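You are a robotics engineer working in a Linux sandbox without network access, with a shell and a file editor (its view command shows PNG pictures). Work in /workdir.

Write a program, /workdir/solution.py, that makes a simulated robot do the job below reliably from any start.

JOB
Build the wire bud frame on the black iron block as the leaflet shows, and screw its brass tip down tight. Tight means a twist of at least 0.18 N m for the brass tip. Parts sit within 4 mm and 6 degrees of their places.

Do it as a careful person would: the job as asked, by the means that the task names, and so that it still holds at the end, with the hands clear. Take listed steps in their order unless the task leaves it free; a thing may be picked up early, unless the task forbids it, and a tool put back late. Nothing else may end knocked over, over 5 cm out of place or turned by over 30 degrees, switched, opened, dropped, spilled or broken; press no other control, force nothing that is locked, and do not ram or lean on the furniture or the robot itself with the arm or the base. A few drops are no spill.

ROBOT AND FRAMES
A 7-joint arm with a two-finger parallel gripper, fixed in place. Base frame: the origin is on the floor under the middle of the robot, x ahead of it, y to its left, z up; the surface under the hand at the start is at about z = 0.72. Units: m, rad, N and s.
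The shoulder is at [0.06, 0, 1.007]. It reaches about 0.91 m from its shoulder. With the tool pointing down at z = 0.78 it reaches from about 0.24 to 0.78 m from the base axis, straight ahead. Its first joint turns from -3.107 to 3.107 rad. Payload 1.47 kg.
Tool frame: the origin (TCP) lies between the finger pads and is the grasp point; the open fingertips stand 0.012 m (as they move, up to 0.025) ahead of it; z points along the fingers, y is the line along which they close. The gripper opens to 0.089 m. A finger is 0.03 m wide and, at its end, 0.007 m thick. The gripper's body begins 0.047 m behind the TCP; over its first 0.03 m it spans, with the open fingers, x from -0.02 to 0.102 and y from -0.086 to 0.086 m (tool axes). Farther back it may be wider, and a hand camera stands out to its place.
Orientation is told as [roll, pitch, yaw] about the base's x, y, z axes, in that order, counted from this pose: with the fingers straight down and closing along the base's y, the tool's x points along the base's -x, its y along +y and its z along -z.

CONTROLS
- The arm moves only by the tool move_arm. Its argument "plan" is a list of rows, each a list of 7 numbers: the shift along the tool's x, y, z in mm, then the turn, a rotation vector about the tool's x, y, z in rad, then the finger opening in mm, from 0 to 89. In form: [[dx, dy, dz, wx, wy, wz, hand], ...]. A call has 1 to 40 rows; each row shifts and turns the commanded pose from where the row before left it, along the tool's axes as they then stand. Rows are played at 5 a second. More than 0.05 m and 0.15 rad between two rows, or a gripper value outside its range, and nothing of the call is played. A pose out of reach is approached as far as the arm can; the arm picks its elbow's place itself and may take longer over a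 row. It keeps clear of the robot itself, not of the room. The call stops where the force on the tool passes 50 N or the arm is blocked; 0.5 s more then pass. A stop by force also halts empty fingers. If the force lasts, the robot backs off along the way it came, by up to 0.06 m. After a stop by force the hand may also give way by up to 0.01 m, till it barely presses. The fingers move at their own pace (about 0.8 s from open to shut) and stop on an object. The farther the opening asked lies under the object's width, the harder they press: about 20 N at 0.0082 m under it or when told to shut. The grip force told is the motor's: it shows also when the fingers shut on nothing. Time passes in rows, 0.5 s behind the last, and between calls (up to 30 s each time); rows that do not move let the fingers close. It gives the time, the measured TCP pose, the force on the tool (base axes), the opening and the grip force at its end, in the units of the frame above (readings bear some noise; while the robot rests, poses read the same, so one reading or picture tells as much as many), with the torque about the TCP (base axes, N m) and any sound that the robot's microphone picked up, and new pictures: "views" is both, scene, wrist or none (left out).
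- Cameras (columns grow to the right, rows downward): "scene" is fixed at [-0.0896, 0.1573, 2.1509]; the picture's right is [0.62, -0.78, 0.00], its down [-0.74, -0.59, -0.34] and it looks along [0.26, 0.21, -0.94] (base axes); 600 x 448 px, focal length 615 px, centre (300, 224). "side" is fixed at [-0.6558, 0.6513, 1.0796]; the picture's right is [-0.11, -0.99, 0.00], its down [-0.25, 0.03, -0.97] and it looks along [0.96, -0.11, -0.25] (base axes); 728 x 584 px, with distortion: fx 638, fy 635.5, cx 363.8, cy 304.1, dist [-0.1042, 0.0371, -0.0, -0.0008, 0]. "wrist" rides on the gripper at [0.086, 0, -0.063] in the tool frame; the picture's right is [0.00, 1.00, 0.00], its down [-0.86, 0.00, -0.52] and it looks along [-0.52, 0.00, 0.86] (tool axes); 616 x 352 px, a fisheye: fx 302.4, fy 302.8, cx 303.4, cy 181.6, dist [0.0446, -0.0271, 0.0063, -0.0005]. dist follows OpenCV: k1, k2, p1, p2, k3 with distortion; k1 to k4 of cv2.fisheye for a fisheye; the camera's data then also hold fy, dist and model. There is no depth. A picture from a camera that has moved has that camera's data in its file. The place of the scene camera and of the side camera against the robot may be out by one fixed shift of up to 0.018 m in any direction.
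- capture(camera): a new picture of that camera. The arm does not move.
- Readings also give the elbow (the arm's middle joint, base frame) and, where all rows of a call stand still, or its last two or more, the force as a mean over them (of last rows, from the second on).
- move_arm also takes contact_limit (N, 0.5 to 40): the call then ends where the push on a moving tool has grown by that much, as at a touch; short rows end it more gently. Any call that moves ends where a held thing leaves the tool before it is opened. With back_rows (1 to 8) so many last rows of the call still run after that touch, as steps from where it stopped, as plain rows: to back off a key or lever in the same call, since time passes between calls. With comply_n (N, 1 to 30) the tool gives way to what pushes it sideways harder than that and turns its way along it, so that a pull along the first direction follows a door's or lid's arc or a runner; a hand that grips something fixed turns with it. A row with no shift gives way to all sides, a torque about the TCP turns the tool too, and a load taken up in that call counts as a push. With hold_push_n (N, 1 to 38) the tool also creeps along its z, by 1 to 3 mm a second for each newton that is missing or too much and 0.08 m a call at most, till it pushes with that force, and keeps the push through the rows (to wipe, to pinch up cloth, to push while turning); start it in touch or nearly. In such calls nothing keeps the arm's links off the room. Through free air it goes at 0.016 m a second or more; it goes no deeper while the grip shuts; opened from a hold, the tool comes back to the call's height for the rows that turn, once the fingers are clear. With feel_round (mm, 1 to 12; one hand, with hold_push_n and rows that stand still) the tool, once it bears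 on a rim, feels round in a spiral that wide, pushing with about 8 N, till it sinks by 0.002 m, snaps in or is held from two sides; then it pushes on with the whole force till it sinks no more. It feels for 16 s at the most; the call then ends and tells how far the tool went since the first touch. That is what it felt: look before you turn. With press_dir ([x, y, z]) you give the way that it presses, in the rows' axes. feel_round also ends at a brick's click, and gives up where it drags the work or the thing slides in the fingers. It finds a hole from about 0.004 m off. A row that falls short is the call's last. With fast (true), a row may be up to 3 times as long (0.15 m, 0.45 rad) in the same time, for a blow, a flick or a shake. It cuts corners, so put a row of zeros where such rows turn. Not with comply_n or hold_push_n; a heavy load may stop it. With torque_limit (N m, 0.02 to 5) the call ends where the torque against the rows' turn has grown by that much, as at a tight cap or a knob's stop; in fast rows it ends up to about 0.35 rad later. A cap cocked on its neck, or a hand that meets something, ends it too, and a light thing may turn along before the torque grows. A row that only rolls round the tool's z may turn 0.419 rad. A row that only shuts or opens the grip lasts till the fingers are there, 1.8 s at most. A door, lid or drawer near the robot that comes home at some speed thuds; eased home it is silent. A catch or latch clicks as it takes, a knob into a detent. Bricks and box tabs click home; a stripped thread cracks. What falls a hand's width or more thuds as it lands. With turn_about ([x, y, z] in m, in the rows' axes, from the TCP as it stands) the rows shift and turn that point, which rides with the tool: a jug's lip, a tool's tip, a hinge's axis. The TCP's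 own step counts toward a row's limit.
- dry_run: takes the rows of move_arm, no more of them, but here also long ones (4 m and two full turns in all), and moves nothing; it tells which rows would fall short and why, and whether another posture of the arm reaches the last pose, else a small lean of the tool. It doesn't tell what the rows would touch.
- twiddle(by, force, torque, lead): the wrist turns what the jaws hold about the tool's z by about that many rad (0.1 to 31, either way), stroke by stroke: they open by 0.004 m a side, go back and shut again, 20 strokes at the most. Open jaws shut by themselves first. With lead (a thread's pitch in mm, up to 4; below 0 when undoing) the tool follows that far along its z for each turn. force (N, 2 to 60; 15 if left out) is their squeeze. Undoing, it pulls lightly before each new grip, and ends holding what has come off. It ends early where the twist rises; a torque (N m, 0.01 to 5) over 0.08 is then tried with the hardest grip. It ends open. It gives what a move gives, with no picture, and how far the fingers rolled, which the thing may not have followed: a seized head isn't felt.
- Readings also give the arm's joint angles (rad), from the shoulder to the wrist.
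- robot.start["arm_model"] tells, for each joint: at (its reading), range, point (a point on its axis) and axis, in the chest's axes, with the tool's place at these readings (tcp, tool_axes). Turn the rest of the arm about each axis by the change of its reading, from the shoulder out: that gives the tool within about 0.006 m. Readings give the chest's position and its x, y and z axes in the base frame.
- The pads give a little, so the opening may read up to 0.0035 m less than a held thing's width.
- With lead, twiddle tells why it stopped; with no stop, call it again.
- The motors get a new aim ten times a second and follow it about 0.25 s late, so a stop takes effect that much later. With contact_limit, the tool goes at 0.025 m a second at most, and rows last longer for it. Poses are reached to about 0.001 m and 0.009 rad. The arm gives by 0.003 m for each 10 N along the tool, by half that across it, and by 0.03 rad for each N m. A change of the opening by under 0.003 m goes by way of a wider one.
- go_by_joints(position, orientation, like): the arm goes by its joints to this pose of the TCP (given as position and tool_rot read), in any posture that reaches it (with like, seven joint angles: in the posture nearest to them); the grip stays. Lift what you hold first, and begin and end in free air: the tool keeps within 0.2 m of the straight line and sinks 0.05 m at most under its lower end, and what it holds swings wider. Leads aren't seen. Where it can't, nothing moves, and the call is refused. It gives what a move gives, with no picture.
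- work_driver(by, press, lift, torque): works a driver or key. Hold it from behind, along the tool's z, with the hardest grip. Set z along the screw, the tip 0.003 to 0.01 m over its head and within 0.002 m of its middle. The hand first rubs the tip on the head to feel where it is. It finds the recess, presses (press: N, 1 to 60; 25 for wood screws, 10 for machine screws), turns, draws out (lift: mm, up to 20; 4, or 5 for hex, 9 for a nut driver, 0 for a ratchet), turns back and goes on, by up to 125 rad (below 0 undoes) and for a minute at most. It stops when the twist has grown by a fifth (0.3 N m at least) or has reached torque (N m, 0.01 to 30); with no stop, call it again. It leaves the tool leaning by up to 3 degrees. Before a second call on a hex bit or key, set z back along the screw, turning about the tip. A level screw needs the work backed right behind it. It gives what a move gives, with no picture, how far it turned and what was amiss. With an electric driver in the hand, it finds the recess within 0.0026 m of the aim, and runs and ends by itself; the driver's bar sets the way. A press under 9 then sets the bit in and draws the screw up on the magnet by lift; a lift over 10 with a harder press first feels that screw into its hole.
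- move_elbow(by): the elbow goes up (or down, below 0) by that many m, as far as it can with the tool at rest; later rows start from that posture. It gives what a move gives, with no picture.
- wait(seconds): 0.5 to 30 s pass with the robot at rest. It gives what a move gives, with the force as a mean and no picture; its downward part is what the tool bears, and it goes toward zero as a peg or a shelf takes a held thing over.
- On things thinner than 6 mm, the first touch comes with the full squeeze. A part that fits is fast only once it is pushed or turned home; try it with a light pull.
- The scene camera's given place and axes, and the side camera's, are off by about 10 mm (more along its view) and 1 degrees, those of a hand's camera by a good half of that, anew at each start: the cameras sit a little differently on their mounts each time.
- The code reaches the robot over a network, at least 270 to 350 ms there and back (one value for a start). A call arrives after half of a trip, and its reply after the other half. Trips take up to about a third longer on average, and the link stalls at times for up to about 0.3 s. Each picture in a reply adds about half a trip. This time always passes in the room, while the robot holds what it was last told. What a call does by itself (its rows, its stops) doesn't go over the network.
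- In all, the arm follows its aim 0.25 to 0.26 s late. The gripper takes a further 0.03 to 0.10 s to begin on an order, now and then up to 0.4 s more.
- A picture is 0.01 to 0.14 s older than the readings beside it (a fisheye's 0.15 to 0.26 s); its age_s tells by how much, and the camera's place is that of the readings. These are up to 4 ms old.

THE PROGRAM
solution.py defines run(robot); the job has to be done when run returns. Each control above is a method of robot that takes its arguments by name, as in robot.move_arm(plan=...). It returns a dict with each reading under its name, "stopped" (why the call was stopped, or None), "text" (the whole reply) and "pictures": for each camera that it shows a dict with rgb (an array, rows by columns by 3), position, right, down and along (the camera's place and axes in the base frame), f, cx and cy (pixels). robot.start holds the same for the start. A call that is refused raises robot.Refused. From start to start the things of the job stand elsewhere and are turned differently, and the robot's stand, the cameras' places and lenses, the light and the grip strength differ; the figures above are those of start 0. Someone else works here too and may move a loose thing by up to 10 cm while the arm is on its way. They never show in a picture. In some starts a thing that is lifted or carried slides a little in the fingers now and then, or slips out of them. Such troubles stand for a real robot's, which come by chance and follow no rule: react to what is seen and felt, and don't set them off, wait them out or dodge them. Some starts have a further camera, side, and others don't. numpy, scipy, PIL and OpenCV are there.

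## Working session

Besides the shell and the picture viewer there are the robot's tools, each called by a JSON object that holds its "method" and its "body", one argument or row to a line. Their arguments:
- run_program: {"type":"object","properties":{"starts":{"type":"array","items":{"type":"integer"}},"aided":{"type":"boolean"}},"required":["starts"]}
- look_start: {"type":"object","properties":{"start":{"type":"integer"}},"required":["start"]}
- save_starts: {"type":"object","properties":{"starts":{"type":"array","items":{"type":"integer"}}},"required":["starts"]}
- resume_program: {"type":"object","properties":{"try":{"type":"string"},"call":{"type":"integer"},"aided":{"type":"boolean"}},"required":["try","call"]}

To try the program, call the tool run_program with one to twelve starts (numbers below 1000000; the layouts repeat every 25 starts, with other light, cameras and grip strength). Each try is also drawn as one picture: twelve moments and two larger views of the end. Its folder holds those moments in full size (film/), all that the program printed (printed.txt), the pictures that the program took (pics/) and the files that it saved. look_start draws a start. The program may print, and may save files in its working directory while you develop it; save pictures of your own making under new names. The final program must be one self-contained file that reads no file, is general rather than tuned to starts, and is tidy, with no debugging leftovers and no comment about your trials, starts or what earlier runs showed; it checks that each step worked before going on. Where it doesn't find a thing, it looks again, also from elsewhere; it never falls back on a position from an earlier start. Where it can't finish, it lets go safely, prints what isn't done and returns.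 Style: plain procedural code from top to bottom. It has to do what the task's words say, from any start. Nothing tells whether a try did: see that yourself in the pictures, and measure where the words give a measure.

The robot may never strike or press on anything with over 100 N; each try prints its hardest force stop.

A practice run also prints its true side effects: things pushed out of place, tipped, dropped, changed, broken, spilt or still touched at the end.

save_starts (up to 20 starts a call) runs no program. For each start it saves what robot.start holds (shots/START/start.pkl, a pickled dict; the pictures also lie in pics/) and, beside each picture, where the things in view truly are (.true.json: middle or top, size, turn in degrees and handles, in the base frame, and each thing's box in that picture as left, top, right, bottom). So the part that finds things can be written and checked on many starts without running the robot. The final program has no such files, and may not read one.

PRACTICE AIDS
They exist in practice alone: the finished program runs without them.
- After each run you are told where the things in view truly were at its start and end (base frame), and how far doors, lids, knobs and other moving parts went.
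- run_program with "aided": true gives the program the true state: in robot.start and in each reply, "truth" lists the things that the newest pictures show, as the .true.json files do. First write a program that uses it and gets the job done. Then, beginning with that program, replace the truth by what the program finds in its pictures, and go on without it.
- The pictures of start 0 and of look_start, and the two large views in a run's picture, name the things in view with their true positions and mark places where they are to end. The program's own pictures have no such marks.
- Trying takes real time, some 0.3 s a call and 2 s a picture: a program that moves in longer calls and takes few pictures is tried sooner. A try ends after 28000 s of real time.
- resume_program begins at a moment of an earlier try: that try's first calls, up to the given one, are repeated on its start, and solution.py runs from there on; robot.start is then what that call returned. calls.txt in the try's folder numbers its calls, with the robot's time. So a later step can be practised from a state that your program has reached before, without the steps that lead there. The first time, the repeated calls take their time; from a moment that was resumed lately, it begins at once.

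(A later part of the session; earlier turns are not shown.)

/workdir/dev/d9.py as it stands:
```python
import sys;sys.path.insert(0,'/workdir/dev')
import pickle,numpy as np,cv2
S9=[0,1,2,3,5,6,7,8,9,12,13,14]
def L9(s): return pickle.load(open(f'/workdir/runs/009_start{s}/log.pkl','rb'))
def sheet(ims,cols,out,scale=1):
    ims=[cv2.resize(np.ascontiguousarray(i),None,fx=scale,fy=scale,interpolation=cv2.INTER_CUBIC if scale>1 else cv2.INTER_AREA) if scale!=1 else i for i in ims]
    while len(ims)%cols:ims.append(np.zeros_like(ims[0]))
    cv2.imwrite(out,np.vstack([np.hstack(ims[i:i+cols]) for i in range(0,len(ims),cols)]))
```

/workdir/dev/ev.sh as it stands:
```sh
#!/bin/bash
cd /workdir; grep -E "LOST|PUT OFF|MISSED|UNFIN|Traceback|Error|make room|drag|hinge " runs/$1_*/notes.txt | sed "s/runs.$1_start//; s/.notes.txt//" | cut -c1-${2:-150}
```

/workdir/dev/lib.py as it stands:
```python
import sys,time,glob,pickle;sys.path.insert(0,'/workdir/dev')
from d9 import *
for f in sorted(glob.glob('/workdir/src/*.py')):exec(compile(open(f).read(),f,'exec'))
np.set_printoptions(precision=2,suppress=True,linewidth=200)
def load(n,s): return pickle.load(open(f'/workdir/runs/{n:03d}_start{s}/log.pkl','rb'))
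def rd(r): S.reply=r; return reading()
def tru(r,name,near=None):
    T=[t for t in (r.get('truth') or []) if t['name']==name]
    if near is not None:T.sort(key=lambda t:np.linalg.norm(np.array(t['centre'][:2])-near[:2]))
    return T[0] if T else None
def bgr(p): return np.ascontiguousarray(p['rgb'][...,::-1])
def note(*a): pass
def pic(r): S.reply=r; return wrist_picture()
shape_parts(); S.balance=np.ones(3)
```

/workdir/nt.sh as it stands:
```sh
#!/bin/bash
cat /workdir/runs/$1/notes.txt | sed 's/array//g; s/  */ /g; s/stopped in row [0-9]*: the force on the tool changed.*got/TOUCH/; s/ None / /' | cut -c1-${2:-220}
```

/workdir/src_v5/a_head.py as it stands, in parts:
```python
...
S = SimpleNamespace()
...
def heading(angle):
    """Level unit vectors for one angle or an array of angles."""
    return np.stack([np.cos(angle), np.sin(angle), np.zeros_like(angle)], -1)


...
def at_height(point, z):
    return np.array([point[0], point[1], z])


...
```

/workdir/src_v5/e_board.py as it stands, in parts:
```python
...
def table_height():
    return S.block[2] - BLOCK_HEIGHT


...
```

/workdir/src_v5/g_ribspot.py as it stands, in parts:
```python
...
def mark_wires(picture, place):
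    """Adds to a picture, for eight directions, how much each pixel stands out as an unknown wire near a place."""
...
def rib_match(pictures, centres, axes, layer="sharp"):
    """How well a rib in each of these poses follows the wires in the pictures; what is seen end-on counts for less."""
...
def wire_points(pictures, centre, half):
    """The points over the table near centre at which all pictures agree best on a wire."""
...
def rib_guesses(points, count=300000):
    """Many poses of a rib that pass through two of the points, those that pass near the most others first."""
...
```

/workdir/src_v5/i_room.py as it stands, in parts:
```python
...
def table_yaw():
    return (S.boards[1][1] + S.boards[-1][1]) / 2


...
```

{"method": "run_program", "body": {
  "starts": [234,235,236,237,238,239,240,241,242,243,244,245]
}}

```text
start 234: the program ran to its end; ended at 904 s after 209 calls; force stops 0; side effects: bud side on the floor; picture: runs/038_start234/film.png
truly, at the start (base frame, m): iron block middle [0.393, 0.474, 0.848], turned -38.0 degrees; wire rib middle [0.276, 0.584, 0.846], turned 46.0 degrees; wire rib middle [0.246, 0.614, 0.846], turned 46.0 degrees; wire rib middle [0.215, 0.643, 0.846], turned 46.0 degrees; wire rib middle [0.185, 0.672, 0.846], turned 46.0 degrees; wire rib middle [0.487, 0.391, 0.846], turned 45.0 degrees; wire rib middle [0.517, 0.362, 0.846], turned 45.0 degrees; wire rib middle [0.546, 0.332, 0.846], turned 45.0 degrees; wire rib middle [0.576, 0.302, 0.846], turned 45.0 degrees; woven wire band middle [0.106, 0.759, 0.74], turned -44.0 degrees; large twisted hoop middle [0.664, 0.225, 0.744], turned -45.0 degrees; small twisted hoop middle [0.106, 0.759, 0.744], turned -44.0 degrees; crown cup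 middle [0.519, 0.198, 0.735], turned 129.0 degrees; brass tip middle [0.567, 0.141, 0.738], turned 134.0 degrees; parts board middle [0.171, 0.697, 0.733], turned -44.0 degrees
truly, at the end (base frame, m): iron block middle [0.393, 0.474, 0.848], turned -38.0 degrees; wire rib middle [0.387, 0.529, 0.843], turned 96.0 degrees; wire rib middle [0.35, 0.508, 0.843], turned 142.0 degrees; wire rib middle [0.191, 0.396, 0.007], turned -57.0 degrees; wire rib middle [0.338, 0.468, 0.843], turned -174.0 degrees; wire rib middle [0.427, 0.517, 0.843], turned 52.0 degrees; wire rib middle [0.448, 0.48, 0.843], turned 7.0 degrees; wire rib middle [0.437, 0.44, 0.843], turned -38.0 degrees; wire rib middle [0.359, 0.431, 0.843], turned -129.0 degrees; woven wire band middle [0.106, 0.759, 0.74], turned -44.0 degrees; large twisted hoop middle [0.664, 0.225, 0.744], turned -45.0 degrees; small twisted hoop middle [0.106, 0.759, 0.744], turned -44.0 degrees; crown cup middle [0.519, 0.198, 0.735], turned 129.0 degrees; brass tip middle [0.567, 0.141, 0.738], turned 134.0 degrees; parts board middle [0.607, 0.282, 0.733], turned -45.0 degrees; wire S-hook middle [0.771, 0.36, 0.722], turned 120.0 degrees
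truly, parts that move: long hooked wire end middle turns from 0 (shut) to 178 (open) degrees: 0 at the start, 0 to 0 on the way, 0 at the end
a rib has fallen and was not found

start 235: the program did not end by itself; ended at 291 s after 93 calls; force stops 0; side effects: bud side on the floor; picture: runs/038_start235/film.png
truly, at the start (base frame, m): iron block middle [0.571, 0.017, 0.848], turned -16.0 degrees; wire rib middle [0.567, 0.16, 0.846], turned -2.0 degrees; wire rib middle [0.568, 0.202, 0.846], turned -2.0 degrees; wire rib middle [0.57, 0.244, 0.846], turned -2.0 degrees; wire rib middle [0.571, 0.286, 0.846], turned -2.0 degrees; wire rib middle [0.578, -0.142, 0.846], turned -2.0 degrees; wire rib middle [0.577, -0.184, 0.846], turned -2.0 degrees; wire rib middle [0.575, -0.226, 0.846], turned -2.0 degrees; wire rib middle [0.574, -0.268, 0.846], turned -2.0 degrees; woven wire band middle [0.584, 0.403, 0.74], turned -92.0 degrees; large twisted hoop middle [0.578, -0.385, 0.744], turned -92.0 degrees; small twisted hoop middle [0.584, 0.403, 0.744], turned -92.0 degrees; crown cup middle [0.569, -0.511, 0.736], turned -64.0 degrees; brass tip middle [0.504, -0.181, 0.747], turned 171.0 degrees; long piece of binding wire middle [0.709, 0.145, 0.721]; parts board middle [0.58, 0.313, 0.733], turned -92.0 degrees
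truly, at the end (base frame, m): iron block middle [0.571, 0.017, 0.848], turned -16.0 degrees; wire rib middle [0.619, 0.044, 0.843], turned 29.0 degrees; wire rib middle [0.586, 0.07, 0.843], turned 74.0 degrees; wire rib middle [0.57, 0.244, 0.846], turned -2.0 degrees; wire rib middle [0.571, 0.286, 0.846], turned -2.0 degrees; wire rib middle [0.624, 0.003, 0.843], turned -16.0 degrees; wire rib middle [-0.507, -0.468, 0.007], turned -77.0 degrees; wire rib middle [0.575, -0.225, 0.846], turned -2.0 degrees; wire rib middle [0.574, -0.267, 0.846], turned -2.0 degrees; woven wire band middle [0.584, 0.403, 0.74], turned -92.0 degrees; large twisted hoop middle [0.578, -0.385, 0.744], turned -92.0 degrees; small twisted hoop middle [0.584, 0.403, 0.744], turned -92.0 degrees; crown cup middle [0.569, -0.511, 0.736], turned -64.0 degrees; brass tip middle [0.504, -0.18, 0.747], turned 171.0 degrees; parts board middle [0.581, -0.305, 0.733], turned -92.0 degrees; wire S-hook middle [0.75, -0.34, 0.722], turned 75.0 degrees

start 236: the program ran to its end; ended at 1369 s after 320 calls; force stops 0; side effects: none; picture: runs/038_start236/film.png
truly, at the start (base frame, m): iron block middle [0.395, 0.419, 0.848], turned -38.0 degrees; wire rib middle [0.293, 0.514, 0.846], turned 45.0 degrees; wire rib middle [0.264, 0.544, 0.846], turned 45.0 degrees; wire rib middle [0.234, 0.574, 0.846], turned 45.0 degrees; wire rib middle [0.204, 0.603, 0.846], turned 45.0 degrees; wire rib middle [0.487, 0.321, 0.846], turned 45.0 degrees; wire rib middle [0.517, 0.291, 0.846], turned 45.0 degrees; wire rib middle [0.546, 0.261, 0.846], turned 45.0 degrees; wire rib middle [0.576, 0.231, 0.846], turned 45.0 degrees; woven wire band middle [0.127, 0.692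, 0.74], turned -45.0 degrees; large twisted hoop middle [0.664, 0.155, 0.744], turned -45.0 degrees; small twisted hoop middle [0.127, 0.692, 0.744], turned -45.0 degrees; crown cup middle [0.721, 0.013, 0.731], turned 58.0 degrees; brass tip middle [0.66, 0.351, 0.738], turned -93.0 degrees; parts board middle [0.607, 0.211, 0.733], turned -45.0 degrees
truly, at the end (base frame, m): iron block middle [0.395, 0.419, 0.848], turned -38.0 degrees; wire rib middle [0.507, 0.357, 0.787], turned 141.0 degrees; wire rib middle [0.428, 0.462, 0.843], turned 52.0 degrees; wire rib middle [0.449, 0.426, 0.843], turned 7.0 degrees; wire rib middle [0.388, 0.473, 0.843], turned 97.0 degrees; wire rib middle [0.495, 0.325, 0.846], turned 45.0 degrees; wire rib middle [0.439, 0.385, 0.843], turned -38.0 degrees; wire rib middle [0.352, 0.453, 0.843], turned 142.0 degrees; wire rib middle [0.404, 0.365, 0.843], turned -83.0 degrees; woven wire band middle [0.127, 0.692, 0.74], turned -45.0 degrees; large twisted hoop middle [0.664, 0.155, 0.744], turned -45.0 degrees; small twisted hoop middle [0.127, 0.692, 0.744], turned -45.0 degrees; crown cup middle [0.721, 0.013, 0.731], turned 58.0 degrees; brass tip middle [0.66, 0.351, 0.738], turned -93.0 degrees; parts board middle [0.19, 0.628, 0.733], turned -45.0 degrees; long piece of binding wire middle [0.399, 0.603, 0.721]
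truly, parts that move: long hooked wire end middle turns from 0 (shut) to 178 (open) degrees: 0 at the start, 0 to 0 on the way, 0 at the end; long hooked wire end tip turns from 0 (shut) to 178 (open) degrees: 0 at the start, 0 to 0 on the way, 0 at the end
a rib has fallen and was not found

start 237: the program ran to its end; ended at 779 s after 263 calls; force stops 0; side effects: none; picture: runs/038_start237/film.png
truly, at the start (base frame, m): iron block middle [0.572, 0.298, 0.848], turned -143.0 degrees; wire rib middle [0.417, 0.383, 0.846], turned 44.0 degrees; wire rib middle [0.387, 0.413, 0.846], turned 44.0 degrees; wire rib middle [0.358, 0.443, 0.846], turned 44.0 degrees; wire rib middle [0.329, 0.473, 0.846], turned 44.0 degrees; wire rib middle [0.628, 0.179, 0.846], turned 45.0 degrees; wire rib middle [0.658, 0.149, 0.846], turned 45.0 degrees; wire rib middle [0.688, 0.12, 0.846], turned 45.0 degrees; wire rib middle [0.717, 0.09, 0.846], turned 45.0 degrees; woven wire band middle [0.252, 0.563, 0.74], turned -46.0 degrees; large twisted hoop middle [0.805, 0.013, 0.744], turned -45.0 degrees; small twisted hoop middle [0.252, 0.563, 0.744], turned -46.0 degrees; crown cup middle [0.573, 0.071, 0.735], turned -4.0 degrees; brass tip middle [0.907, -0.136, 0.738], turned 64.0 degrees; parts board middle [0.315, 0.499, 0.733], turned -46.0 degrees; long piece of binding wire middle [0.54, 0.462, 0.721]
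truly, at the end (base frame, m): iron block middle [0.572, 0.298, 0.848], turned -143.0 degrees; wire rib middle [0.539, 0.342, 0.843], turned 127.0 degrees; wire rib middle [0.567, 0.243, 0.843], turned -98.0 degrees; wire rib middle [0.517, 0.303, 0.843], turned 172.0 degrees; wire rib middle [0.617, 0.329, 0.843], turned 37.0 degrees; wire rib middle [0.626, 0.29, 0.843], turned -8.0 degrees; wire rib middle [0.604, 0.253, 0.843], turned -53.0 degrees; wire rib middle [0.58, 0.352, 0.843], turned 82.0 degrees; wire rib middle [0.527, 0.265, 0.843], turned -143.0 degrees; woven wire band middle [0.252, 0.563, 0.74], turned -46.0 degrees; large twisted hoop middle [0.805, 0.013, 0.744], turned -45.0 degrees; small twisted hoop middle [0.252, 0.563, 0.744], turned -46.0 degrees; crown cup middle [0.573, 0.071, 0.735], turned -4.0 degrees; brass tip middle [0.907, -0.136, 0.738], turned 64.0 degrees; leaflet middle [0.668, 0.513, 0.853], turned -39.0 degrees; long piece of binding wire middle [0.54, 0.462, 0.721]
done

start 238: the program ran to its end; ended at 865 s after 269 calls; force stops 0; side effects: none; picture: runs/038_start238/film.png
truly, at the start (base frame, m): iron block middle [0.698, -0.005, 0.848], turned -90.0 degrees; wire rib middle [0.649, 0.165, 0.846], turned 0.0 degrees; wire rib middle [0.649, 0.207, 0.846], turned 0.0 degrees; wire rib middle [0.649, 0.249, 0.846], turned 0.0 degrees; wire rib middle [0.649, 0.291, 0.846], turned 0.0 degrees; wire rib middle [0.671, -0.118, 0.846], turned 0.0 degrees; wire rib middle [0.671, -0.16, 0.846], turned 0.0 degrees; wire rib middle [0.671, -0.202, 0.846], turned 0.0 degrees; wire rib middle [0.671, -0.244, 0.846], turned 0.0 degrees; woven wire band middle [0.658, 0.409, 0.74], turned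 -90.0 degrees; large twisted hoop middle [0.679, -0.36, 0.744], turned -90.0 degrees; small twisted hoop middle [0.658, 0.409, 0.744], turned -90.0 degrees; crown cup middle [0.772, -0.214, 0.74], turned 102.0 degrees; brass tip middle [0.564, -0.352, 0.738], turned 146.0 degrees
truly, at the end (base frame, m): iron block middle [0.698, -0.005, 0.848], turned -90.0 degrees; wire rib middle [0.698, 0.05, 0.843], turned 90.0 degrees; wire rib middle [0.737, 0.034, 0.843], turned 45.0 degrees; wire rib middle [0.659, 0.034, 0.843], turned 135.0 degrees; wire rib middle [0.643, -0.005, 0.843], turned 180.0 degrees; wire rib middle [0.659, -0.043, 0.843], turned -135.0 degrees; wire rib middle [0.737, -0.043, 0.843], turned -45.0 degrees; wire rib middle [0.753, -0.008, 0.843], turned 0.0 degrees; wire rib middle [0.698, -0.059, 0.843], turned -90.0 degrees; woven wire band middle [0.658, 0.409, 0.74], turned -90.0 degrees; large twisted hoop middle [0.679, -0.36, 0.744], turned -90.0 degrees; small twisted hoop middle [0.658, 0.409, 0.744], turned -90.0 degrees; crown cup middle [0.772, -0.214, 0.74], turned 102.0 degrees; brass tip middle [0.564, -0.352, 0.738], turned 146.0 degrees; leaflet middle [0.937, 0.05, 0.853], turned -89.0 degrees; long piece of binding wire middle [0.809, 0.145, 0.721]
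done

start 239: the program ran to its end; ended at 344 s after 147 calls; force stops 0; side effects: none; picture: runs/038_start239/film.png
truly, at the start (base frame, m): iron block middle [0.53, -0.089, 0.848], turned -17.0 degrees; wire rib middle [0.518, 0.062, 0.846], turned 0.0 degrees; wire rib middle [0.517, 0.104, 0.846], turned 0.0 degrees; wire rib middle [0.517, 0.146, 0.846], turned 0.0 degrees; wire rib middle [0.517, 0.188, 0.846], turned 0.0 degrees; wire rib middle [0.52, -0.219, 0.846], turned -1.0 degrees; wire rib middle [0.519, -0.261, 0.846], turned -1.0 degrees; wire rib middle [0.519, -0.303, 0.846], turned -1.0 degrees; wire rib middle [0.518, -0.345, 0.846], turned -1.0 degrees; woven wire band middle [0.525, 0.306, 0.74], turned -90.0 degrees; large twisted hoop middle [0.525, -0.462, 0.744], turned -91.0 degrees; small twisted hoop middle [0.525, 0.306, 0.744], turned -90.0 degrees; crown cup middle [0.462, -0.632, 0.731], turned 21.0 degrees; brass tip middle [0.603, -0.667, 0.738], turned -93.0 degrees; parts board middle [0.526, -0.382, 0.733], turned -91.0 degrees
truly, at the end (base frame, m): iron block middle [0.53, -0.089, 0.848], turned -17.0 degrees; wire rib middle [0.578, -0.063, 0.843], turned 28.0 degrees; wire rib middle [0.545, -0.036, 0.843], turned 73.0 degrees; wire rib middle [0.504, -0.04, 0.843], turned 118.0 degrees; wire rib middle [0.477, -0.073, 0.843], turned 163.0 degrees; wire rib middle [0.583, -0.105, 0.843], turned -17.0 degrees; wire rib middle [0.556, -0.137, 0.843], turned -62.0 degrees; wire rib middle [0.514, -0.141, 0.843], turned -107.0 degrees; wire rib middle [0.483, -0.118, 0.843], turned -152.0 degrees; woven wire band middle [0.525, 0.306, 0.74], turned -90.0 degrees; large twisted hoop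 middle [0.524, -0.462, 0.744], turned -91.0 degrees; small twisted hoop middle [0.525, 0.306, 0.744], turned -90.0 degrees; crown cup middle [0.462, -0.632, 0.731], turned 21.0 degrees; brass tip middle [0.603, -0.667, 0.738], turned -93.0 degrees; long piece of binding wire middle [0.659, 0.045, 0.721]; leaflet middle [0.785, -0.004, 0.853], turned -96.0 degrees
done

start 240: the program ran to its end; ended at 590 s after 195 calls; force stops 0; side effects: none; picture: runs/038_start240/film.png
truly, at the start (base frame, m): iron block middle [0.487, -0.402, 0.848], turned -132.0 degrees; wire rib middle [0.588, -0.295, 0.846], turned -41.0 degrees; wire rib middle [0.615, -0.263, 0.846], turned -41.0 degrees; wire rib middle [0.643, -0.231, 0.846], turned -41.0 degrees; wire rib middle [0.67, -0.199, 0.846], turned -41.0 degrees; wire rib middle [0.398, -0.482, 0.846], turned -44.0 degrees; wire rib middle [0.369, -0.513, 0.846], turned -44.0 degrees; wire rib middle [0.34, -0.543, 0.846], turned -44.0 degrees; wire rib middle [0.31, -0.573, 0.846], turned -44.0 degrees; woven wire band middle [0.753, -0.115, 0.74], turned -131.0 degrees; large twisted hoop middle [0.236, -0.663, 0.744], turned -134.0 degrees; small twisted hoop middle [0.753, -0.115, 0.744], turned -131.0 degrees; crown cup middle [0.425, -0.58, 0.74], turned -130.0 degrees; brass tip middle [0.092, -0.773, 0.738], turned 124.0 degrees; parts board middle [0.694, -0.183, 0.733], turned -131.0 degrees
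truly, at the end (base frame, m): iron block middle [0.487, -0.402, 0.848], turned -132.0 degrees; wire rib middle [0.528, -0.439, 0.843], turned -42.0 degrees; wire rib middle [0.489, -0.457, 0.843], turned -87.0 degrees; wire rib middle [0.524, -0.361, 0.843], turned 48.0 degrees; wire rib middle [0.485, -0.347, 0.843], turned 93.0 degrees; wire rib middle [0.542, -0.399, 0.843], turned 3.0 degrees; wire rib middle [0.45, -0.442, 0.843], turned -132.0 degrees; wire rib middle [0.432, -0.404, 0.843], turned -177.0 degrees; wire rib middle [0.448, -0.363, 0.843], turned 138.0 degrees; woven wire band middle [0.753, -0.115, 0.74], turned -131.0 degrees; large twisted hoop middle [0.236, -0.663, 0.744], turned -134.0 degrees; small twisted hoop middle [0.753, -0.115, 0.744], turned -131.0 degrees; crown cup middle [0.425, -0.58, 0.74], turned -130.0 degrees; brass tip middle [0.092, -0.773, 0.738], turned 124.0 degrees; long piece of binding wire middle [0.674, -0.398, 0.721]; leaflet middle [0.724, -0.546, 0.853], turned -130.0 degrees
done

start 241: the program ran to its end; ended at 435 s after 150 calls; force stops 0; side effects: none; picture: runs/038_start241/film.png
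truly, at the start (base frame, m): iron block middle [0.483, 0.448, 0.848], turned -42.0 degrees; wire rib middle [0.347, 0.509, 0.846], turned 41.0 degrees; wire rib middle [0.319, 0.541, 0.846], turned 41.0 degrees; wire rib middle [0.291, 0.572, 0.846], turned 41.0 degrees; wire rib middle [0.264, 0.604, 0.846], turned 41.0 degrees; wire rib middle [0.56, 0.312, 0.846], turned 44.0 degrees; wire rib middle [0.59, 0.282, 0.846], turned 44.0 degrees; wire rib middle [0.619, 0.252, 0.846], turned 44.0 degrees; wire rib middle [0.648, 0.222, 0.846], turned 44.0 degrees; woven wire band middle [0.192, 0.698, 0.74], turned -49.0 degrees; large twisted hoop middle [0.735, 0.144, 0.744], turned -46.0 degrees; small twisted hoop middle [0.192, 0.698, 0.744], turned -49.0 degrees; crown cup middle [0.662, 0.38, 0.737], turned -172.0 degrees; brass tip middle [0.856, -0.007, 0.738], turned 77.0 degrees; long piece of binding wire middle [0.469, 0.603, 0.721]; parts board middle [0.679, 0.201, 0.733], turned -46.0 degrees
truly, at the end (base frame, m): iron block middle [0.483, 0.448, 0.848], turned -42.0 degrees; wire rib middle [0.479, 0.523, 0.728], turned 108.0 degrees; wire rib middle [0.52, 0.489, 0.843], turned 48.0 degrees; wire rib middle [0.481, 0.503, 0.843], turned 93.0 degrees; wire rib middle [0.442, 0.485, 0.843], turned 138.0 degrees; wire rib middle [0.538, 0.451, 0.843], turned 3.0 degrees; wire rib middle [0.524, 0.411, 0.843], turned -42.0 degrees; wire rib middle [0.485, 0.393, 0.843], turned -87.0 degrees; wire rib middle [0.428, 0.445, 0.843], turned -177.0 degrees; woven wire band middle [0.192, 0.698, 0.74], turned -49.0 degrees; large twisted hoop middle [0.735, 0.144, 0.744], turned -46.0 degrees; small twisted hoop middle [0.192, 0.698, 0.744], turned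 -49.0 degrees; crown cup middle [0.662, 0.38, 0.737], turned -172.0 degrees; brass tip middle [0.856, -0.007, 0.738], turned 77.0 degrees; long piece of binding wire middle [0.469, 0.603, 0.721]; parts board middle [0.251, 0.63, 0.733], turned -49.0 degrees
a rib has fallen where the hand cannot take it

start 242: the program ran to its end; ended at 869 s after 193 calls; force stops 0; side effects: none; picture: runs/038_start242/film.png
truly, at the start (base frame, m): iron block middle [0.592, 0.025, 0.848], turned -93.0 degrees; wire rib middle [0.576, 0.161, 0.846], turned 5.0 degrees; wire rib middle [0.573, 0.202, 0.846], turned 5.0 degrees; wire rib middle [0.569, 0.244, 0.846], turned 5.0 degrees; wire rib middle [0.566, 0.286, 0.846], turned 5.0 degrees; wire rib middle [0.578, -0.126, 0.846], turned -1.0 degrees; wire rib middle [0.578, -0.168, 0.846], turned -1.0 degrees; wire rib middle [0.577, -0.21, 0.846], turned -1.0 degrees; wire rib middle [0.577, -0.252, 0.846], turned -1.0 degrees; woven wire band middle [0.565, 0.404, 0.74], turned -85.0 degrees; large twisted hoop middle [0.583, -0.369, 0.744], turned -91.0 degrees; small twisted hoop middle [0.565, 0.404, 0.744], turned -85.0 degrees; crown cup middle [0.51, -0.494, 0.736], turned -102.0 degrees; brass tip middle [0.673, -0.191, 0.747], turned -12.0 degrees; parts board middle [0.572, 0.314, 0.733], turned -85.0 degrees; long piece of binding wire middle [0.709, 0.145, 0.721]
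truly, at the end (base frame, m): iron block middle [0.592, 0.025, 0.848], turned -93.0 degrees; wire rib middle [0.633, 0.062, 0.843], turned 42.0 degrees; wire rib middle [0.568, 0.237, 0.846], turned 6.0 degrees; wire rib middle [0.569, 0.243, 0.846], turned 4.0 degrees; wire rib middle [0.595, 0.08, 0.843], turned 87.0 degrees; wire rib middle [0.647, 0.024, 0.843], turned -3.0 degrees; wire rib middle [0.631, -0.014, 0.843], turned -48.0 degrees; wire rib middle [0.554, 0.065, 0.843], turned 132.0 degrees; wire rib middle [0.587, -0.03, 0.843], turned -93.0 degrees; woven wire band middle [0.564, 0.405, 0.74], turned -85.0 degrees; large twisted hoop middle [0.583, -0.369, 0.744], turned -91.0 degrees; small twisted hoop middle [0.564, 0.405, 0.744], turned -85.0 degrees; crown cup middle [0.51, -0.494, 0.736], turned -102.0 degrees; brass tip middle [0.673, -0.191, 0.747], turned -12.0 degrees; parts board middle [0.584, -0.289, 0.733], turned -91.0 degrees; wire S-hook middle [0.75, -0.34, 0.722], turned 75.0 degrees
truly, parts that move: straight wire end tip turns from 0 (shut) to 178 (open) degrees: -0 at the start, -0 to -0 on the way, -0 at the end
a rib has fallen and was not found

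start 243: the program ran to its end; ended at 910 s after 203 calls; force stops 0; side effects: none; picture: runs/038_start243/film.png
truly, at the start (base frame, m): iron block middle [0.34, 0.49, 0.848], turned -51.0 degrees; wire rib middle [0.207, 0.592, 0.846], turned 43.0 degrees; wire rib middle [0.178, 0.623, 0.846], turned 43.0 degrees; wire rib middle [0.149, 0.653, 0.846], turned 43.0 degrees; wire rib middle [0.121, 0.684, 0.846], turned 43.0 degrees; wire rib middle [0.416, 0.391, 0.846], turned 45.0 degrees; wire rib middle [0.446, 0.362, 0.846], turned 45.0 degrees; wire rib middle [0.476, 0.332, 0.846], turned 45.0 degrees; wire rib middle [0.505, 0.302, 0.846], turned 45.0 degrees; woven wire band middle [0.046, 0.775, 0.74], turned -47.0 degrees; large twisted hoop middle [0.593, 0.225, 0.744], turned -45.0 degrees; small twisted hoop middle [0.046, 0.775, 0.744], turned -47.0 degrees; crown cup middle [0.724, 0.135, 0.731], turned -128.0 degrees; brass tip middle [0.443, 0.187, 0.738], turned -176.0 degrees; parts board middle [0.537, 0.282, 0.733], turned -45.0 degrees
truly, at the end (base frame, m): iron block middle [0.34, 0.49, 0.848], turned -51.0 degrees; wire rib middle [0.346, 0.544, 0.843], turned 84.0 degrees; wire rib middle [0.306, 0.532, 0.843], turned 129.0 degrees; wire rib middle [0.286, 0.495, 0.843], turned 174.0 degrees; wire rib middle [0.298, 0.455, 0.843], turned -141.0 degrees; wire rib middle [0.383, 0.524, 0.843], turned 39.0 degrees; wire rib middle [0.186, 0.093, 0.047], turned -148.0 degrees; wire rib middle [0.395, 0.487, 0.843], turned -6.0 degrees; wire rib middle [0.377, 0.449, 0.843], turned -51.0 degrees; woven wire band middle [0.046, 0.775, 0.74], turned -47.0 degrees; large twisted hoop middle [0.593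, 0.225, 0.744], turned -45.0 degrees; small twisted hoop middle [0.046, 0.775, 0.744], turned -47.0 degrees; crown cup middle [0.724, 0.135, 0.731], turned -128.0 degrees; brass tip middle [0.443, 0.187, 0.738], turned -176.0 degrees; long piece of binding wire middle [0.328, 0.674, 0.721]; leaflet middle [0.452, 0.734, 0.853], turned -45.0 degrees
truly, parts that move: long hooked wire end middle turns from 0 (shut) to 178 (open) degrees: 0 at the start, 0 to 0 on the way, 0 at the end; long hooked wire end tip turns from 0 (shut) to 178 (open) degrees: 0 at the start, 0 to 0 on the way, 0 at the end
a rib has fallen and was not found

start 244: the program ran to its end; ended at 1326 s after 382 calls; force stops 0; side effects: none; picture: runs/038_start244/film.png
truly, at the start (base frame, m): iron block middle [0.666, 0.063, 0.848], turned -97.0 degrees; wire rib middle [0.604, 0.225, 0.846], turned 0.0 degrees; wire rib middle [0.604, 0.267, 0.846], turned 0.0 degrees; wire rib middle [0.604, 0.309, 0.846], turned 0.0 degrees; wire rib middle [0.605, 0.351, 0.846], turned 0.0 degrees; wire rib middle [0.621, -0.068, 0.846], turned 0.0 degrees; wire rib middle [0.621, -0.11, 0.846], turned 0.0 degrees; wire rib middle [0.621, -0.152, 0.846], turned 0.0 degrees; wire rib middle [0.621, -0.194, 0.846], turned 0.0 degrees; woven wire band middle [0.613, 0.468, 0.74], turned -90.0 degrees; large twisted hoop middle [0.629, -0.31, 0.744], turned -90.0 degrees; small twisted hoop middle [0.613, 0.468, 0.744], turned -90.0 degrees; crown cup middle [0.74, -0.077, 0.737], turned -63.0 degrees; brass tip middle [0.5, -0.242, 0.738], turned 65.0 degrees; parts board middle [0.629, -0.23, 0.733], turned -90.0 degrees; long piece of binding wire middle [0.759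, 0.195, 0.721]
truly, at the end (base frame, m): iron block middle [0.666, 0.064, 0.848], turned -97.0 degrees; wire rib middle [0.709, 0.097, 0.843], turned 38.0 degrees; wire rib middle [0.673, 0.118, 0.843], turned 83.0 degrees; wire rib middle [0.622, 0.03, 0.843], turned -142.0 degrees; wire rib middle [0.611, 0.072, 0.843], turned 173.0 degrees; wire rib middle [0.63, 0.105, 0.843], turned 128.0 degrees; wire rib middle [0.721, 0.056, 0.843], turned -8.0 degrees; wire rib middle [0.699, 0.02, 0.843], turned -52.0 degrees; wire rib middle [0.659, 0.009, 0.843], turned -97.0 degrees; woven wire band middle [0.613, 0.468, 0.74], turned -90.0 degrees; large twisted hoop middle [0.629, -0.31, 0.744], turned -90.0 degrees; small twisted hoop middle [0.613, 0.468, 0.744], turned -90.0 degrees; crown cup middle [0.775, -0.081, 0.732], turned -36.0 degrees; brass tip middle [0.5, -0.242, 0.738], turned 65.0 degrees; long piece of binding wire middle [0.759, 0.197, 0.721]; leaflet middle [0.909, 0.15, 0.853], turned -95.0 degrees
truly, parts that move: long hooked wire end middle turns from 0 (shut) to 178 (open) degrees: 0 at the start, 0 to 0 on the way, 0 at the end; straight wire end tip turns from 0 (shut) to 178 (open) degrees: -0 at the start, -0 to -0 on the way, -0 at the end
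done

start 245: the program ran to its end; ended at 2226 s after 769 calls; force stops 0; side effects: none; picture: runs/038_start245/film.png
truly, at the start (base frame, m): iron block middle [0.451, 0.387, 0.848], turned -40.0 degrees; wire rib middle [0.315, 0.492, 0.846], turned 48.0 degrees; wire rib middle [0.284, 0.52, 0.846], turned 48.0 degrees; wire rib middle [0.253, 0.548, 0.846], turned 48.0 degrees; wire rib middle [0.221, 0.576, 0.846], turned 48.0 degrees; wire rib middle [0.522, 0.285, 0.846], turned 45.0 degrees; wire rib middle [0.552, 0.255, 0.846], turned 45.0 degrees; wire rib middle [0.582, 0.226, 0.846], turned 45.0 degrees; wire rib middle [0.611, 0.196, 0.846], turned 45.0 degrees; woven wire band middle [0.139, 0.66, 0.74], turned -42.0 degrees; large twisted hoop middle [0.699, 0.119, 0.744], turned -45.0 degrees; small twisted hoop middle [0.139, 0.66, 0.744], turned -42.0 degrees; crown cup middle [0.845, 0.016, 0.731], turned 84.0 degrees; brass tip middle [0.742, -0.055, 0.738], turned -67.0 degrees; parts board middle [0.206, 0.6, 0.733], turned -42.0 degrees; long piece of binding wire middle [0.434, 0.568, 0.721]
truly, at the end (base frame, m): iron block middle [0.451, 0.387, 0.848], turned -40.0 degrees; wire rib middle [0.486, 0.429, 0.843], turned 50.0 degrees; wire rib middle [0.446, 0.441, 0.843], turned 95.0 degrees; wire rib middle [0.495, 0.354, 0.843], turned -40.0 degrees; wire rib middle [0.409, 0.422, 0.843], turned 140.0 degrees; wire rib middle [0.506, 0.391, 0.843], turned 5.0 degrees; wire rib middle [0.456, 0.332, 0.843], turned -85.0 degrees; wire rib middle [0.396, 0.382, 0.843], turned -175.0 degrees; wire rib middle [0.417, 0.343, 0.843], turned -130.0 degrees; woven wire band middle [0.139, 0.66, 0.74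], turned -42.0 degrees; large twisted hoop middle [0.699, 0.119, 0.744], turned -45.0 degrees; small twisted hoop middle [0.139, 0.66, 0.744], turned -42.0 degrees; crown cup middle [0.845, 0.016, 0.731], turned 84.0 degrees; brass tip middle [0.742, -0.055, 0.738], turned -67.0 degrees; long piece of binding wire middle [0.434, 0.568, 0.721]; leaflet middle [0.59, 0.609, 0.853], turned -37.0 degrees
done
```

```bash
cd /workdir; ls runs/038_start235; tail -5 runs/038_start235/printed.txt; tail -3 runs/038_start235/calls.txt | cut -c1-200; grep -E "DROP|LOST|PUT OFF|UNFIN|Traceback|drag|MISSED" runs/038_*/notes.txt | sed "s/runs.038_start//; s/.notes.txt//; s/array//g; s/  */ /g" | grep -v "LOST chest\|LOST stopped in row 3" | cut -c1-120
```

```text
calls.txt
film
film.png
pics
printed.txt
solution.py
91 282.9 s move_arm
92 286.9 s move_arm
93 290.6 s move_arm
234:[47|124] DROP 3 7 30
234:[84|204] DROP 6 7 36
234:[130|522] PUT OFF a rib has fallen and was not found
234:[209|904] PUT OFF a rib has fallen and was not found
234:[209|904] UNFINISHED a rib has fallen and was not found
236:[20|75] DROP 1 10 21
236:[55|264] LOST loose [0.3605, 0.484, 1.0128]
236:[95|427] drag 19.866 [-0.02 -0.01 0. ] 6
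236:[157|651] LOST loose [0.3906, 0.3303, 0.8419]
236:[196|920] PUT OFF a rib has fallen and was not found
236:[320|1368] PUT OFF a rib has fallen and was not found
236:[320|1368] UNFINISHED a rib has fallen and was not found
237:[33|98] DROP 2 8 24
237:[68|174] DROP 5 9 30
237:[97|237] LOST stopped in row 21: the held thing left the tool; t [0.4879, 0.3779, 1.163] []
238:[61|166] DROP 4 10 29
238:[126|426] LOST stopped in row 10: the held thing left the tool; t [0.6392, 0.2444, 1.0685] []
239:[17|61] DROP 1 10 21
239:[87|205] DROP 6 8 33
240:[30|94] DROP 2 7 23
240:[157|470] DROP 7 7 35
241:[17|65] DROP 1 10 21
241:[38|171] PUT OFF a rib has fallen where the hand cannot take it
241:[150|434] PUT OFF a rib has fallen where the hand cannot take it
241:[150|434] UNFINISHED a rib has fallen where the hand cannot take it
242:[43|118] DROP 3 8 28
242:[87|426] PUT OFF a rib has fallen and was not found
242:[193|869] PUT OFF a rib has fallen and was not found
242:[193|869] UNFINISHED a rib has fallen and was not found
243:[63|164] DROP 4 7 24
243:[63|164] LOST heard: thud [0.4473, 0.3595, 1.0932] []
243:[111|509] PUT OFF a rib has fallen and was not found
243:[203|910] PUT OFF a rib has fallen and was not found
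243:[203|910] UNFINISHED a rib has fallen and was not found
244:[35|100] DROP 2 8 21
244:[79|412] PUT OFF a rib has fallen and was not found
244:[202|735] drag 33.369 [ 0.07 -0.04 0. ] 7
244:[221|796] drag 6.205 [0.02 0.01 0. ] 20
244:[223|810] MISSED [-0.44 -0.67 12.78] stopped in row 1: the force on the tool changed by as much as was asked; the co
244:[233|850] drag 14.822 [ 0.04 -0.07 0. ] 20
244:[293|1045] MISSED [-0.52 -0.07 5.4 ] None
245:[51|133] DROP 3 10 24
245:[205|650] DROP 5 9 34
245:[228|755] PUT OFF there is no room to stand a fallen rib up
```

```bash
cd /workdir && free -m; cat /sys/fs/cgroup/memory.max /sys/fs/cgroup/memory.peak /sys/fs/cgroup/memory.events 2>/dev/null; ls -la --time-style=full-iso runs/038_start*/film.png runs/038_start*/printed.txt | awk '{print $5,$7,$9}'; ls runs/038_start235/pics | tail -8; tail -22 runs/038_start235/calls.txt | tr '\n' ';'; df -h /workdir | tail -1
```

```text
               total        used        free      shared  buff/cache   available
Mem:            3987         291        3777          13          84        3695
Swap:              0           0           0
1675692 00:00:00.000000000 runs/038_start234/film.png
35 06:58:32.628647764 runs/038_start234/printed.txt
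1639233 00:00:00.000000000 runs/038_start235/film.png
0 06:30:16.259577907 runs/038_start235/printed.txt
1602322 00:00:00.000000000 runs/038_start236/film.png
35 07:08:20.296668018 runs/038_start236/printed.txt
1718870 00:00:00.000000000 runs/038_start237/film.png
5 06:53:14.724636808 runs/038_start237/printed.txt
1617969 00:00:00.000000000 runs/038_start238/film.png
5 06:56:49.436644208 runs/038_start238/printed.txt
1684885 00:00:00.000000000 runs/038_start239/film.png
5 06:41:06.972611726 runs/038_start239/printed.txt
1647954 00:00:00.000000000 runs/038_start240/film.png
5 06:49:12.768628469 runs/038_start240/printed.txt
1813666 00:00:00.000000000 runs/038_start241/film.png
47 06:43:17.092616211 runs/038_start241/printed.txt
1647691 00:00:00.000000000 runs/038_start242/film.png
35 06:58:03.184646749 runs/038_start242/printed.txt
1741534 00:00:00.000000000 runs/038_start243/film.png
35 07:01:56.948654806 runs/038_start243/printed.txt
1759643 00:00:00.000000000 runs/038_start244/film.png
5 07:07:44.760666793 runs/038_start244/printed.txt
1720839 00:00:00.000000000 runs/038_start245/film.png
5 07:32:26.308717854 runs/038_start245/printed.txt
116_wrist.json
116_wrist.png
118_wrist.json
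118_wrist.png
119_wrist.json
119_wrist.png
120_wrist.json
120_wrist.png
72 175.3 s move_arm;73 176.7 s move_arm;74 178.6 s move_arm;75 180.2 s move_arm;76 182.1 s move_arm;77 186.2 s move_arm;78 191.4 s move_arm;79 194.8 s move_arm;80 198.7 s move_arm;81 204.0 s move_arm;82 212.8 s move_arm;83 215.2 s move_arm;84 220.8 s move_arm;85 226.1 s move_arm;86 239.9 s move_arm;87 243.6 s move_arm;88 247.4 s move_arm;89 251.2 s move_arm;90 279.3 s move_arm;91 282.9 s move_arm;92 286.9 s move_arm;93 290.6 s move_arm;/dev/vda        252G   19G   63G  24% /
```

```bash
cd /workdir && dmesg 2>/dev/null | grep -i -E "oom|killed" | tail -5; cat > /tmp/t2.py <<'EOF'
exec(open('dev/lib.py').read())
import resource, tracemalloc
L=load(38,242)
idx=[i for i,r in enumerate(L) if r['tag']=='ribsearch' and r.get('pictures')][:4]
for k,v in L[idx[0]]['state'].items(): setattr(S,k,v)
print(resource.getrusage(0).ru_maxrss/1000)
P=[pic(L[i]) for i in idx]
place=at_height(S.fallen + 0.06 * heading(table_yaw()), table_height() + 0.03)
tracemalloc.start()
for p in P: mark_wires(p,place)
print('mark',tracemalloc.get_traced_memory()[1]/1e6); tracemalloc.reset_peak(); t=time.time()
w=wire_points(P,place,0.26); print('wire',tracemalloc.get_traced_memory()[1]/1e6,time.time()-t); tracemalloc.reset_peak(); t=time.time()
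g=rib_guesses(w); print('guess',tracemalloc.get_traced_memory()[1]/1e6,time.time()-t); tracemalloc.reset_peak(); t=time.time()
rib_match(P,g[0][:15000],g[1][:15000],'wide'); print('match',tracemalloc.get_traced_memory()[1]/1e6,time.time()-t)
EOF
python3 /tmp/t2.py
```

```text
176.1
mark 91.315551
wire 587.000705 4.107766389846802
guess 571.424266 3.40165376663208
match 260.822348 1.39241361618042
```

```bash
cd /workdir && python3 - <<'EOF'
import cv2,glob,numpy as np
ims=[]
for s in (236,241,242):
    f=sorted(glob.glob(f'runs/038_start{s}/film/*'))
    print(s,[x.split('/')[-1] for x in f][-4:])
EOF
cat dev/v5.py
```

```text
236 ['08_716s.png', '09_1008s.png', '10_1179s.png', '11_1369s.png']
241 ['08_275s.png', '09_332s.png', '10_391s.png', '11_435s.png']
242 ['08_450s.png', '09_558s.png', '10_710s.png', '11_869s.png']
exec(open('dev/lib.py').read())
ims=[]
for a in sys.argv[2:]:
    s,i=map(int,a.split(':')); L=load(int(sys.argv[1]),s)
    while not L[i]['pictures']: i-=1
    ims.append(bgr(L[i]['pictures']['wrist']))
while len(ims)%2: ims.append(ims[0]*0)
cv2.imwrite('/tmp/a.png',np.vstack([np.hstack(ims[k:k+2]) for k in range(0,len(ims),2)]))
```

```bash
cd /workdir && ./nt.sh 038_start242 140 | awk -F'[[|]' '$2>=43' | grep -v "probe\|depth\|prong\|rough\|refit\|stereo crown\|stereo brass" | head -60; python3 dev/v5.py 38 242:45 242:60 242:62 242:63
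```

```text
[43|118] DROP 3 8 28
[43|118] LOST chest axes: [[1.0, 0.0, 0.0], [0.0, 1.0, 0.0], [0. [0.5694, 0.1967, 1.1283] []
[45|122] look [-5.85 4.13 0. ] 0.074
[51|134] board 1 [570.99 314.59 729.48] 4.669 132
[52|140] board -1 [ 584.08 -288.52 729.48] -0.509 127
[53|143] search crown cup 0.958 [ 506.73 -495.38 735.54]
[57|162] search brass tip 0.735 [ 672.14 -192.51 747.65]
[63|199] ribsearch 0.216 [707.02 264.64 722.82] [-0.96 0.05 0.26]
[67|237] ribsearch 0.203 [710.23 325.15 718.36] [-0.99 0.05 0.11]
[71|274] ribsearch 0.207 [708.08 277.27 721.67] [ 0.99 -0.06 0.11]
[75|319] ribsearch 0.203 [758.39 143.97 746.65] [ 0.91 0.13 -0.39]
[79|356] ribsearch 0.202 [708.31 291.21 721.16] [ 0.87 -0.05 0.49]
[83|391] ribsearch 0.181 [778.1 -68.67 736.89] [0.98 0.13 0.12]
[87|426] ribsearch 0.215 [ 615.43 -394.21 751.01] [-0.02 -0.87 0.48]
[87|426] PUT OFF a rib has fallen and was not found
[88|450] look [ 0.37 -2.42 0. ] 1.123
[95|465] look [-2.73 3.68 0. ] 1.132
[102|480] look [ 0.13 -3.19 0. ] 1.135
[109|495] look [-0.13 -3.09 0. ] 1.093
[123|523] look [0.21 0.28 0. ] 1.108
[124|527] look [-0.05 -1.44 0. ] 1.089
[136|553] look [ 0.11 -1.25 0. ] 1.073
[137|556] look [ 0.09 -1.64 0. ] 1.060
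[150|585] look [-0.19 -0.36 0. ] 1.169
[151|590] look [-0.58 -2.01 0. ] 1.103
[163|618] look [0.02 1.89 0. ] 1.023
[164|622] board 1 [571.48 315.33 729.48] 4.623 133
[165|628] board -1 [ 584.27 -288.64 729.48] -0.629 142
[169|645] ribsearch 0.215 [717.16 165.5 737.9 ] [ 0.73 0.07 -0.68]
[173|682] ribsearch 0.176 [708.11 343.89 728.02] [ 0.87 -0.05 0.48]
[177|717] ribsearch 0.200 [751.09 128.66 727.29] [-0.93 -0.15 -0.34]
[181|756] ribsearch 0.168 [753.68 94.88 742.55] [-0.98 -0.15 -0.14]
[185|793] ribsearch 0.183 [442.81 234.08 713.95] [-0.94 0.01 0.33]
[189|830] ribsearch 0.224 [ 816.29 -143.06 720.49] [0.1 0.05 0.99]
[193|869] ribsearch 0.197 [ 610.46 -391.21 729.97] [0.02 0.99 0.12]
[193|869] PUT OFF a rib has fallen and was not found
[193|869] UNFINISHED a rib has fallen and was not found
```

View /tmp/a.png

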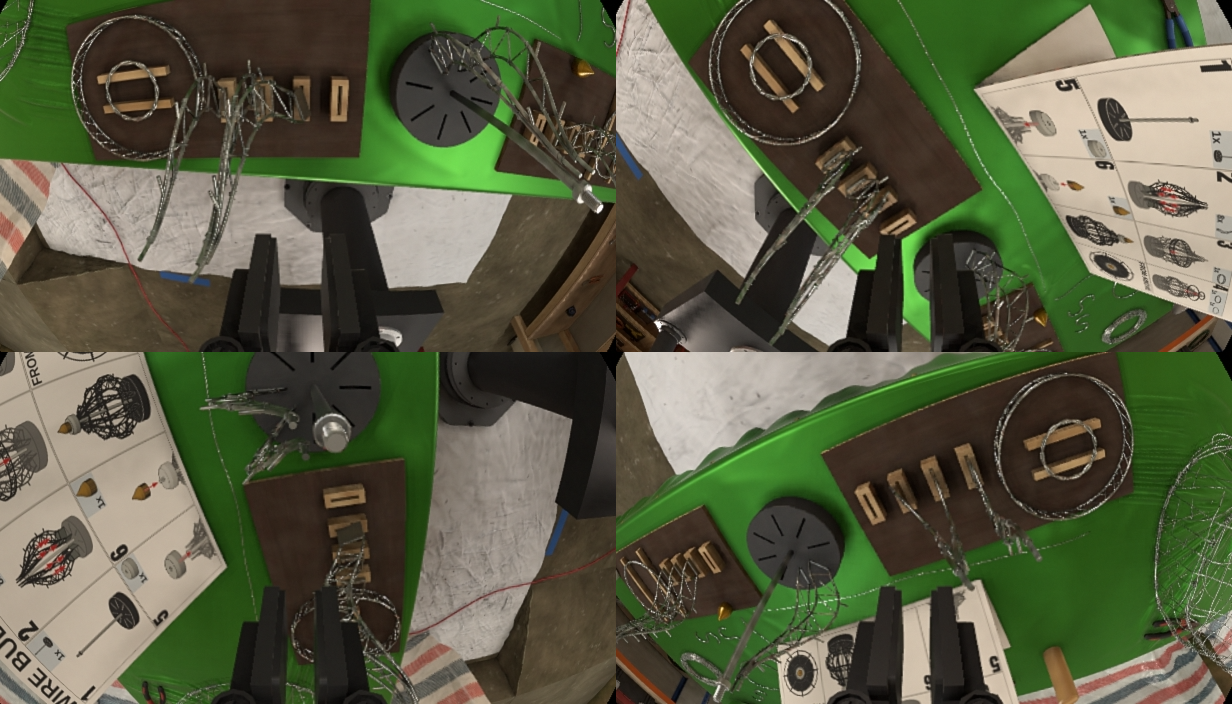

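```bash
cd /workdir && ./nt.sh 038_start236 130 | awk -F'[[|]' '$2>=20 && $2<=196' | grep -v "probe\|depth\|prong\|rough\|refit\|stereo crown\|stereo brass\|slide\|plan rib\|search \(crown\|brass\)\|board" | head -70;  ./nt.sh 038_start241 130 | awk -F'[[|]' '($2>=17 && $2<=38)' | grep "rib\|drag"; ./nt.sh 038_start244 130 | awk -F'[[|]' '($2>=35 && $2<=200)' | grep "ribs\|drag"
```

```text
[20|75] DROP 1 10 21
[20|75] LOST chest axes: [[1.0, 0.0, 0.0], [0.0, 1.0, 0.0], [0. [0.3299, 0.4995, 1.1637] []
[22|79] look [-6.92 4.86 0. ] 0.109
[40|156] ribsearch 0.181 [439.05 645.05 728.21] [-0.56 -0.82 -0.14]
[44|197] ribsearch 0.369 [360.55 466.8 823.45] [-0.37 0.62 0.69]
[46|226] ribstereo 0.444 [360.6 466.84 823.24] [-0.38 0.62 0.69] [ 0.59 -0.42 0.69]
[46|226] stand 1.123 [352.48 413.45 725.28] [False, False]
[49|244] hover rib 0.582 [360.66 466.78 823.13] [ 0.59 -0.42 0.7 ]
[51|251] hover rib 0.574 [360.76 466.7 823.18] [ 0.58 -0.42 0.7 ]
[54|261] shut 32.600 [ 0. -0.1 0.2] [-0.17 1.33 -3.04]
[55|264] LOST loose [0.3605, 0.484, 1.0128]
[67|303] ribsearch 0.642 [318.88 481.73 738.76] [-0.3 0.17 -0.94]
[69|337] ribstereo 0.670 [318.8 481.82 738.95] [-0.31 0.17 -0.94] [-0.43 -0.9 -0.02]
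[69|337] stand 100.000 []
[69|337] bed [15.31 15.63 15.97 20.96] [187.14 572.75 785.22]
[69|337] make room [258.66 531.79 728.28]
[70|357] look [ 0.43 -3.31 0. ] 1.100
[86|388] look [-0.2 2.05 0. ] 1.016
[90|407] ribstereo 0.745 [318.78 481.81 739.32] [-0.31 0.17 -0.94] [-0.43 -0.9 -0.02]
[93|421] hover rib 0.870 [318.72 481.94 739.25] [-0.43 -0.9 -0.02]
[95|427] hover rib 0.787 [318.75 482.06 739.01] [-0.43 -0.9 -0.02]
[95|427] drag 19.866 [-0.02 -0.01 0. ] 6
[98|439] touch [-0.1 0.33 -3.1 ] [0.6 0.6 0.8]
[99|441] shut 31.500 [-1.8 0.2 3.3] [-0.4 1.23 0.3 ]
[109|472] ribstereo 0.193 [294.46 469.71 739.85] [-0.43 0.32 -0.84] [-0.59 -0.81 -0. ]
[113|493] ribsearch 0.570 [301.07 480.15 739.67] [-0.38 0.34 -0.86]
[115|518] ribstereo 0.600 [300.88 480.09 739.48] [-0.37 0.34 -0.86] [-0.7 -0.71 0.03]
[115|518] stand 100.000 []
[115|518] bed [45.53 47.37 47.68 48.01] [218.01 591.68 797.04]
[115|518] make room [228.7 560.81 728.28]
[116|532] look [ 0.2 -4.43 0. ] 1.127
[135|568] look [0.44 0.34 0. ] 1.020
[140|588] ribstereo 0.680 [300.9 480.16 740.03] [-0.38 0.35 -0.86] [-0.7 -0.71 0.02]
[140|588] stand 0.963 [400.53 376.18 725.28] [False, False]
[145|609] hover rib 0.665 [300.66 480.36 739.87] [-0.7 -0.71 0.02]
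[148|617] hover rib 0.672 [300.47 480.43 739.65] [-0.7 -0.71 0.02]
[151|625] touch [1.45 3.79 0.16] [ 0.6 -0.8 2.2]
[152|627] shut 30.900 [ 0.9 -0.5 2.3] [1.95 2.79 1.36]
[153|631] heldrib 0.291 0.225 [ 0.28 5.16 -0.16] [1.04 0.02 2.43] 30.900
[153|631] stand 1.724 [400.53 376.18 725.28] [False, False]
[154|642] heldrib 0.241 0.356 [0.55 0.05 0.24] [-5.16 -0.16 0.27] 30.300
[157|651] LOST loose [0.3906, 0.3303, 0.8419]
[170|689] ribsearch 0.130 [629.76 566.37 837.38] [-0.15 -0.96 0.25]
[174|723] ribsearch 0.214 [536.06 586.78 740.87] [-0.49 -0.71 0.5 ]
[178|759] ribsearch 0.155 [512.71 595.37 743.49] [-0.64 -0.72 0.27]
[182|796] ribsearch 0.282 [501.17 355.66 787.18] [-0.59 -0.75 0.29]
[184|824] ribstereo 0.313 [501.48 355.59 787.26] [-0.59 -0.76 0.29] [ 0.8 -0.6 0.07]
[188|841] ribsearch 0.143 [357.59 632.44 735.56] [-0.69 -0.64 -0.32]
[192|881] ribsearch 0.189 [695.21 151. 763.83] [ 0.73 -0.66 0.19]
[196|920] ribsearch 0.190 [104.85 916.81 745.01] [-0.59 0.76 0.26]
[196|920] PUT OFF a rib has fallen and was not found
[36|144] ribsearch 0.655 [472.55 521.1 727.71] [ 0.05 -0.06 1. ]
[38|171] ribstereo 0.658 [472.59 521.02 727.79] [ 0.04 -0.06 1. ] [ 0.95 0.3 -0.03]
[38|171] plan rib 31.000 cost 113.338 112.400 gap [2.5] lean 0.000 0.000 roll -0.673
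[38|171] plan rib 31.000 cost 113.338 112.400 gap [2.5] lean 0.000 0.000 roll -0.673
[38|171] plan rib 31.000 cost 113.227 112.300 gap [2.5] lean 0.000 0.000 roll -0.663
[38|171] plan rib 31.000 cost 112.916 112.000 gap [2.5] lean 0.000 0.000 roll -0.683
[38|171] PUT OFF a rib has fallen where the hand cannot take it
[54|179] ribsearch 0.176 [757.56 -14.21 744.22] [-0.99 0.03 -0.1 ]
[58|219] ribsearch 0.198 [802.37 58.13 754.19] [ 0.99 -0.07 -0.09]
[62|254] ribsearch 0.176 [508.04 -50.84 743.19] [-0.93 -0.02 0.37]
[66|292] ribsearch 0.221 [817.61 209.59 747.75] [ 0.99 -0.08 -0.14]
[70|337] ribsearch 0.208 [ 663.89 -334.71 749.43] [-0.06 -1. 0.07]
[75|378] ribsearch 0.207 [760.42 370.26 731.02] [ 0.99 -0.06 0.1 ]
[79|412] ribsearch 0.229 [760.13 369.33 723.01] [ 0.96 -0.05 0.27]
[193|691] ribsearch 0.685 [ 666.37 -101.53 730.37] [-0.01 -0.01 1. ]
[195|716] ribstereo 0.710 [ 666.47 -101.43 730.34] [-0.01 -0.01 1. ] [ 0.43 -0.9 -0. ]
```

```bash
cd /workdir && python3 dev/v5.py 38 236:160 236:170 236:171 241:36 244:52 244:54
```

```text
(no output)
```

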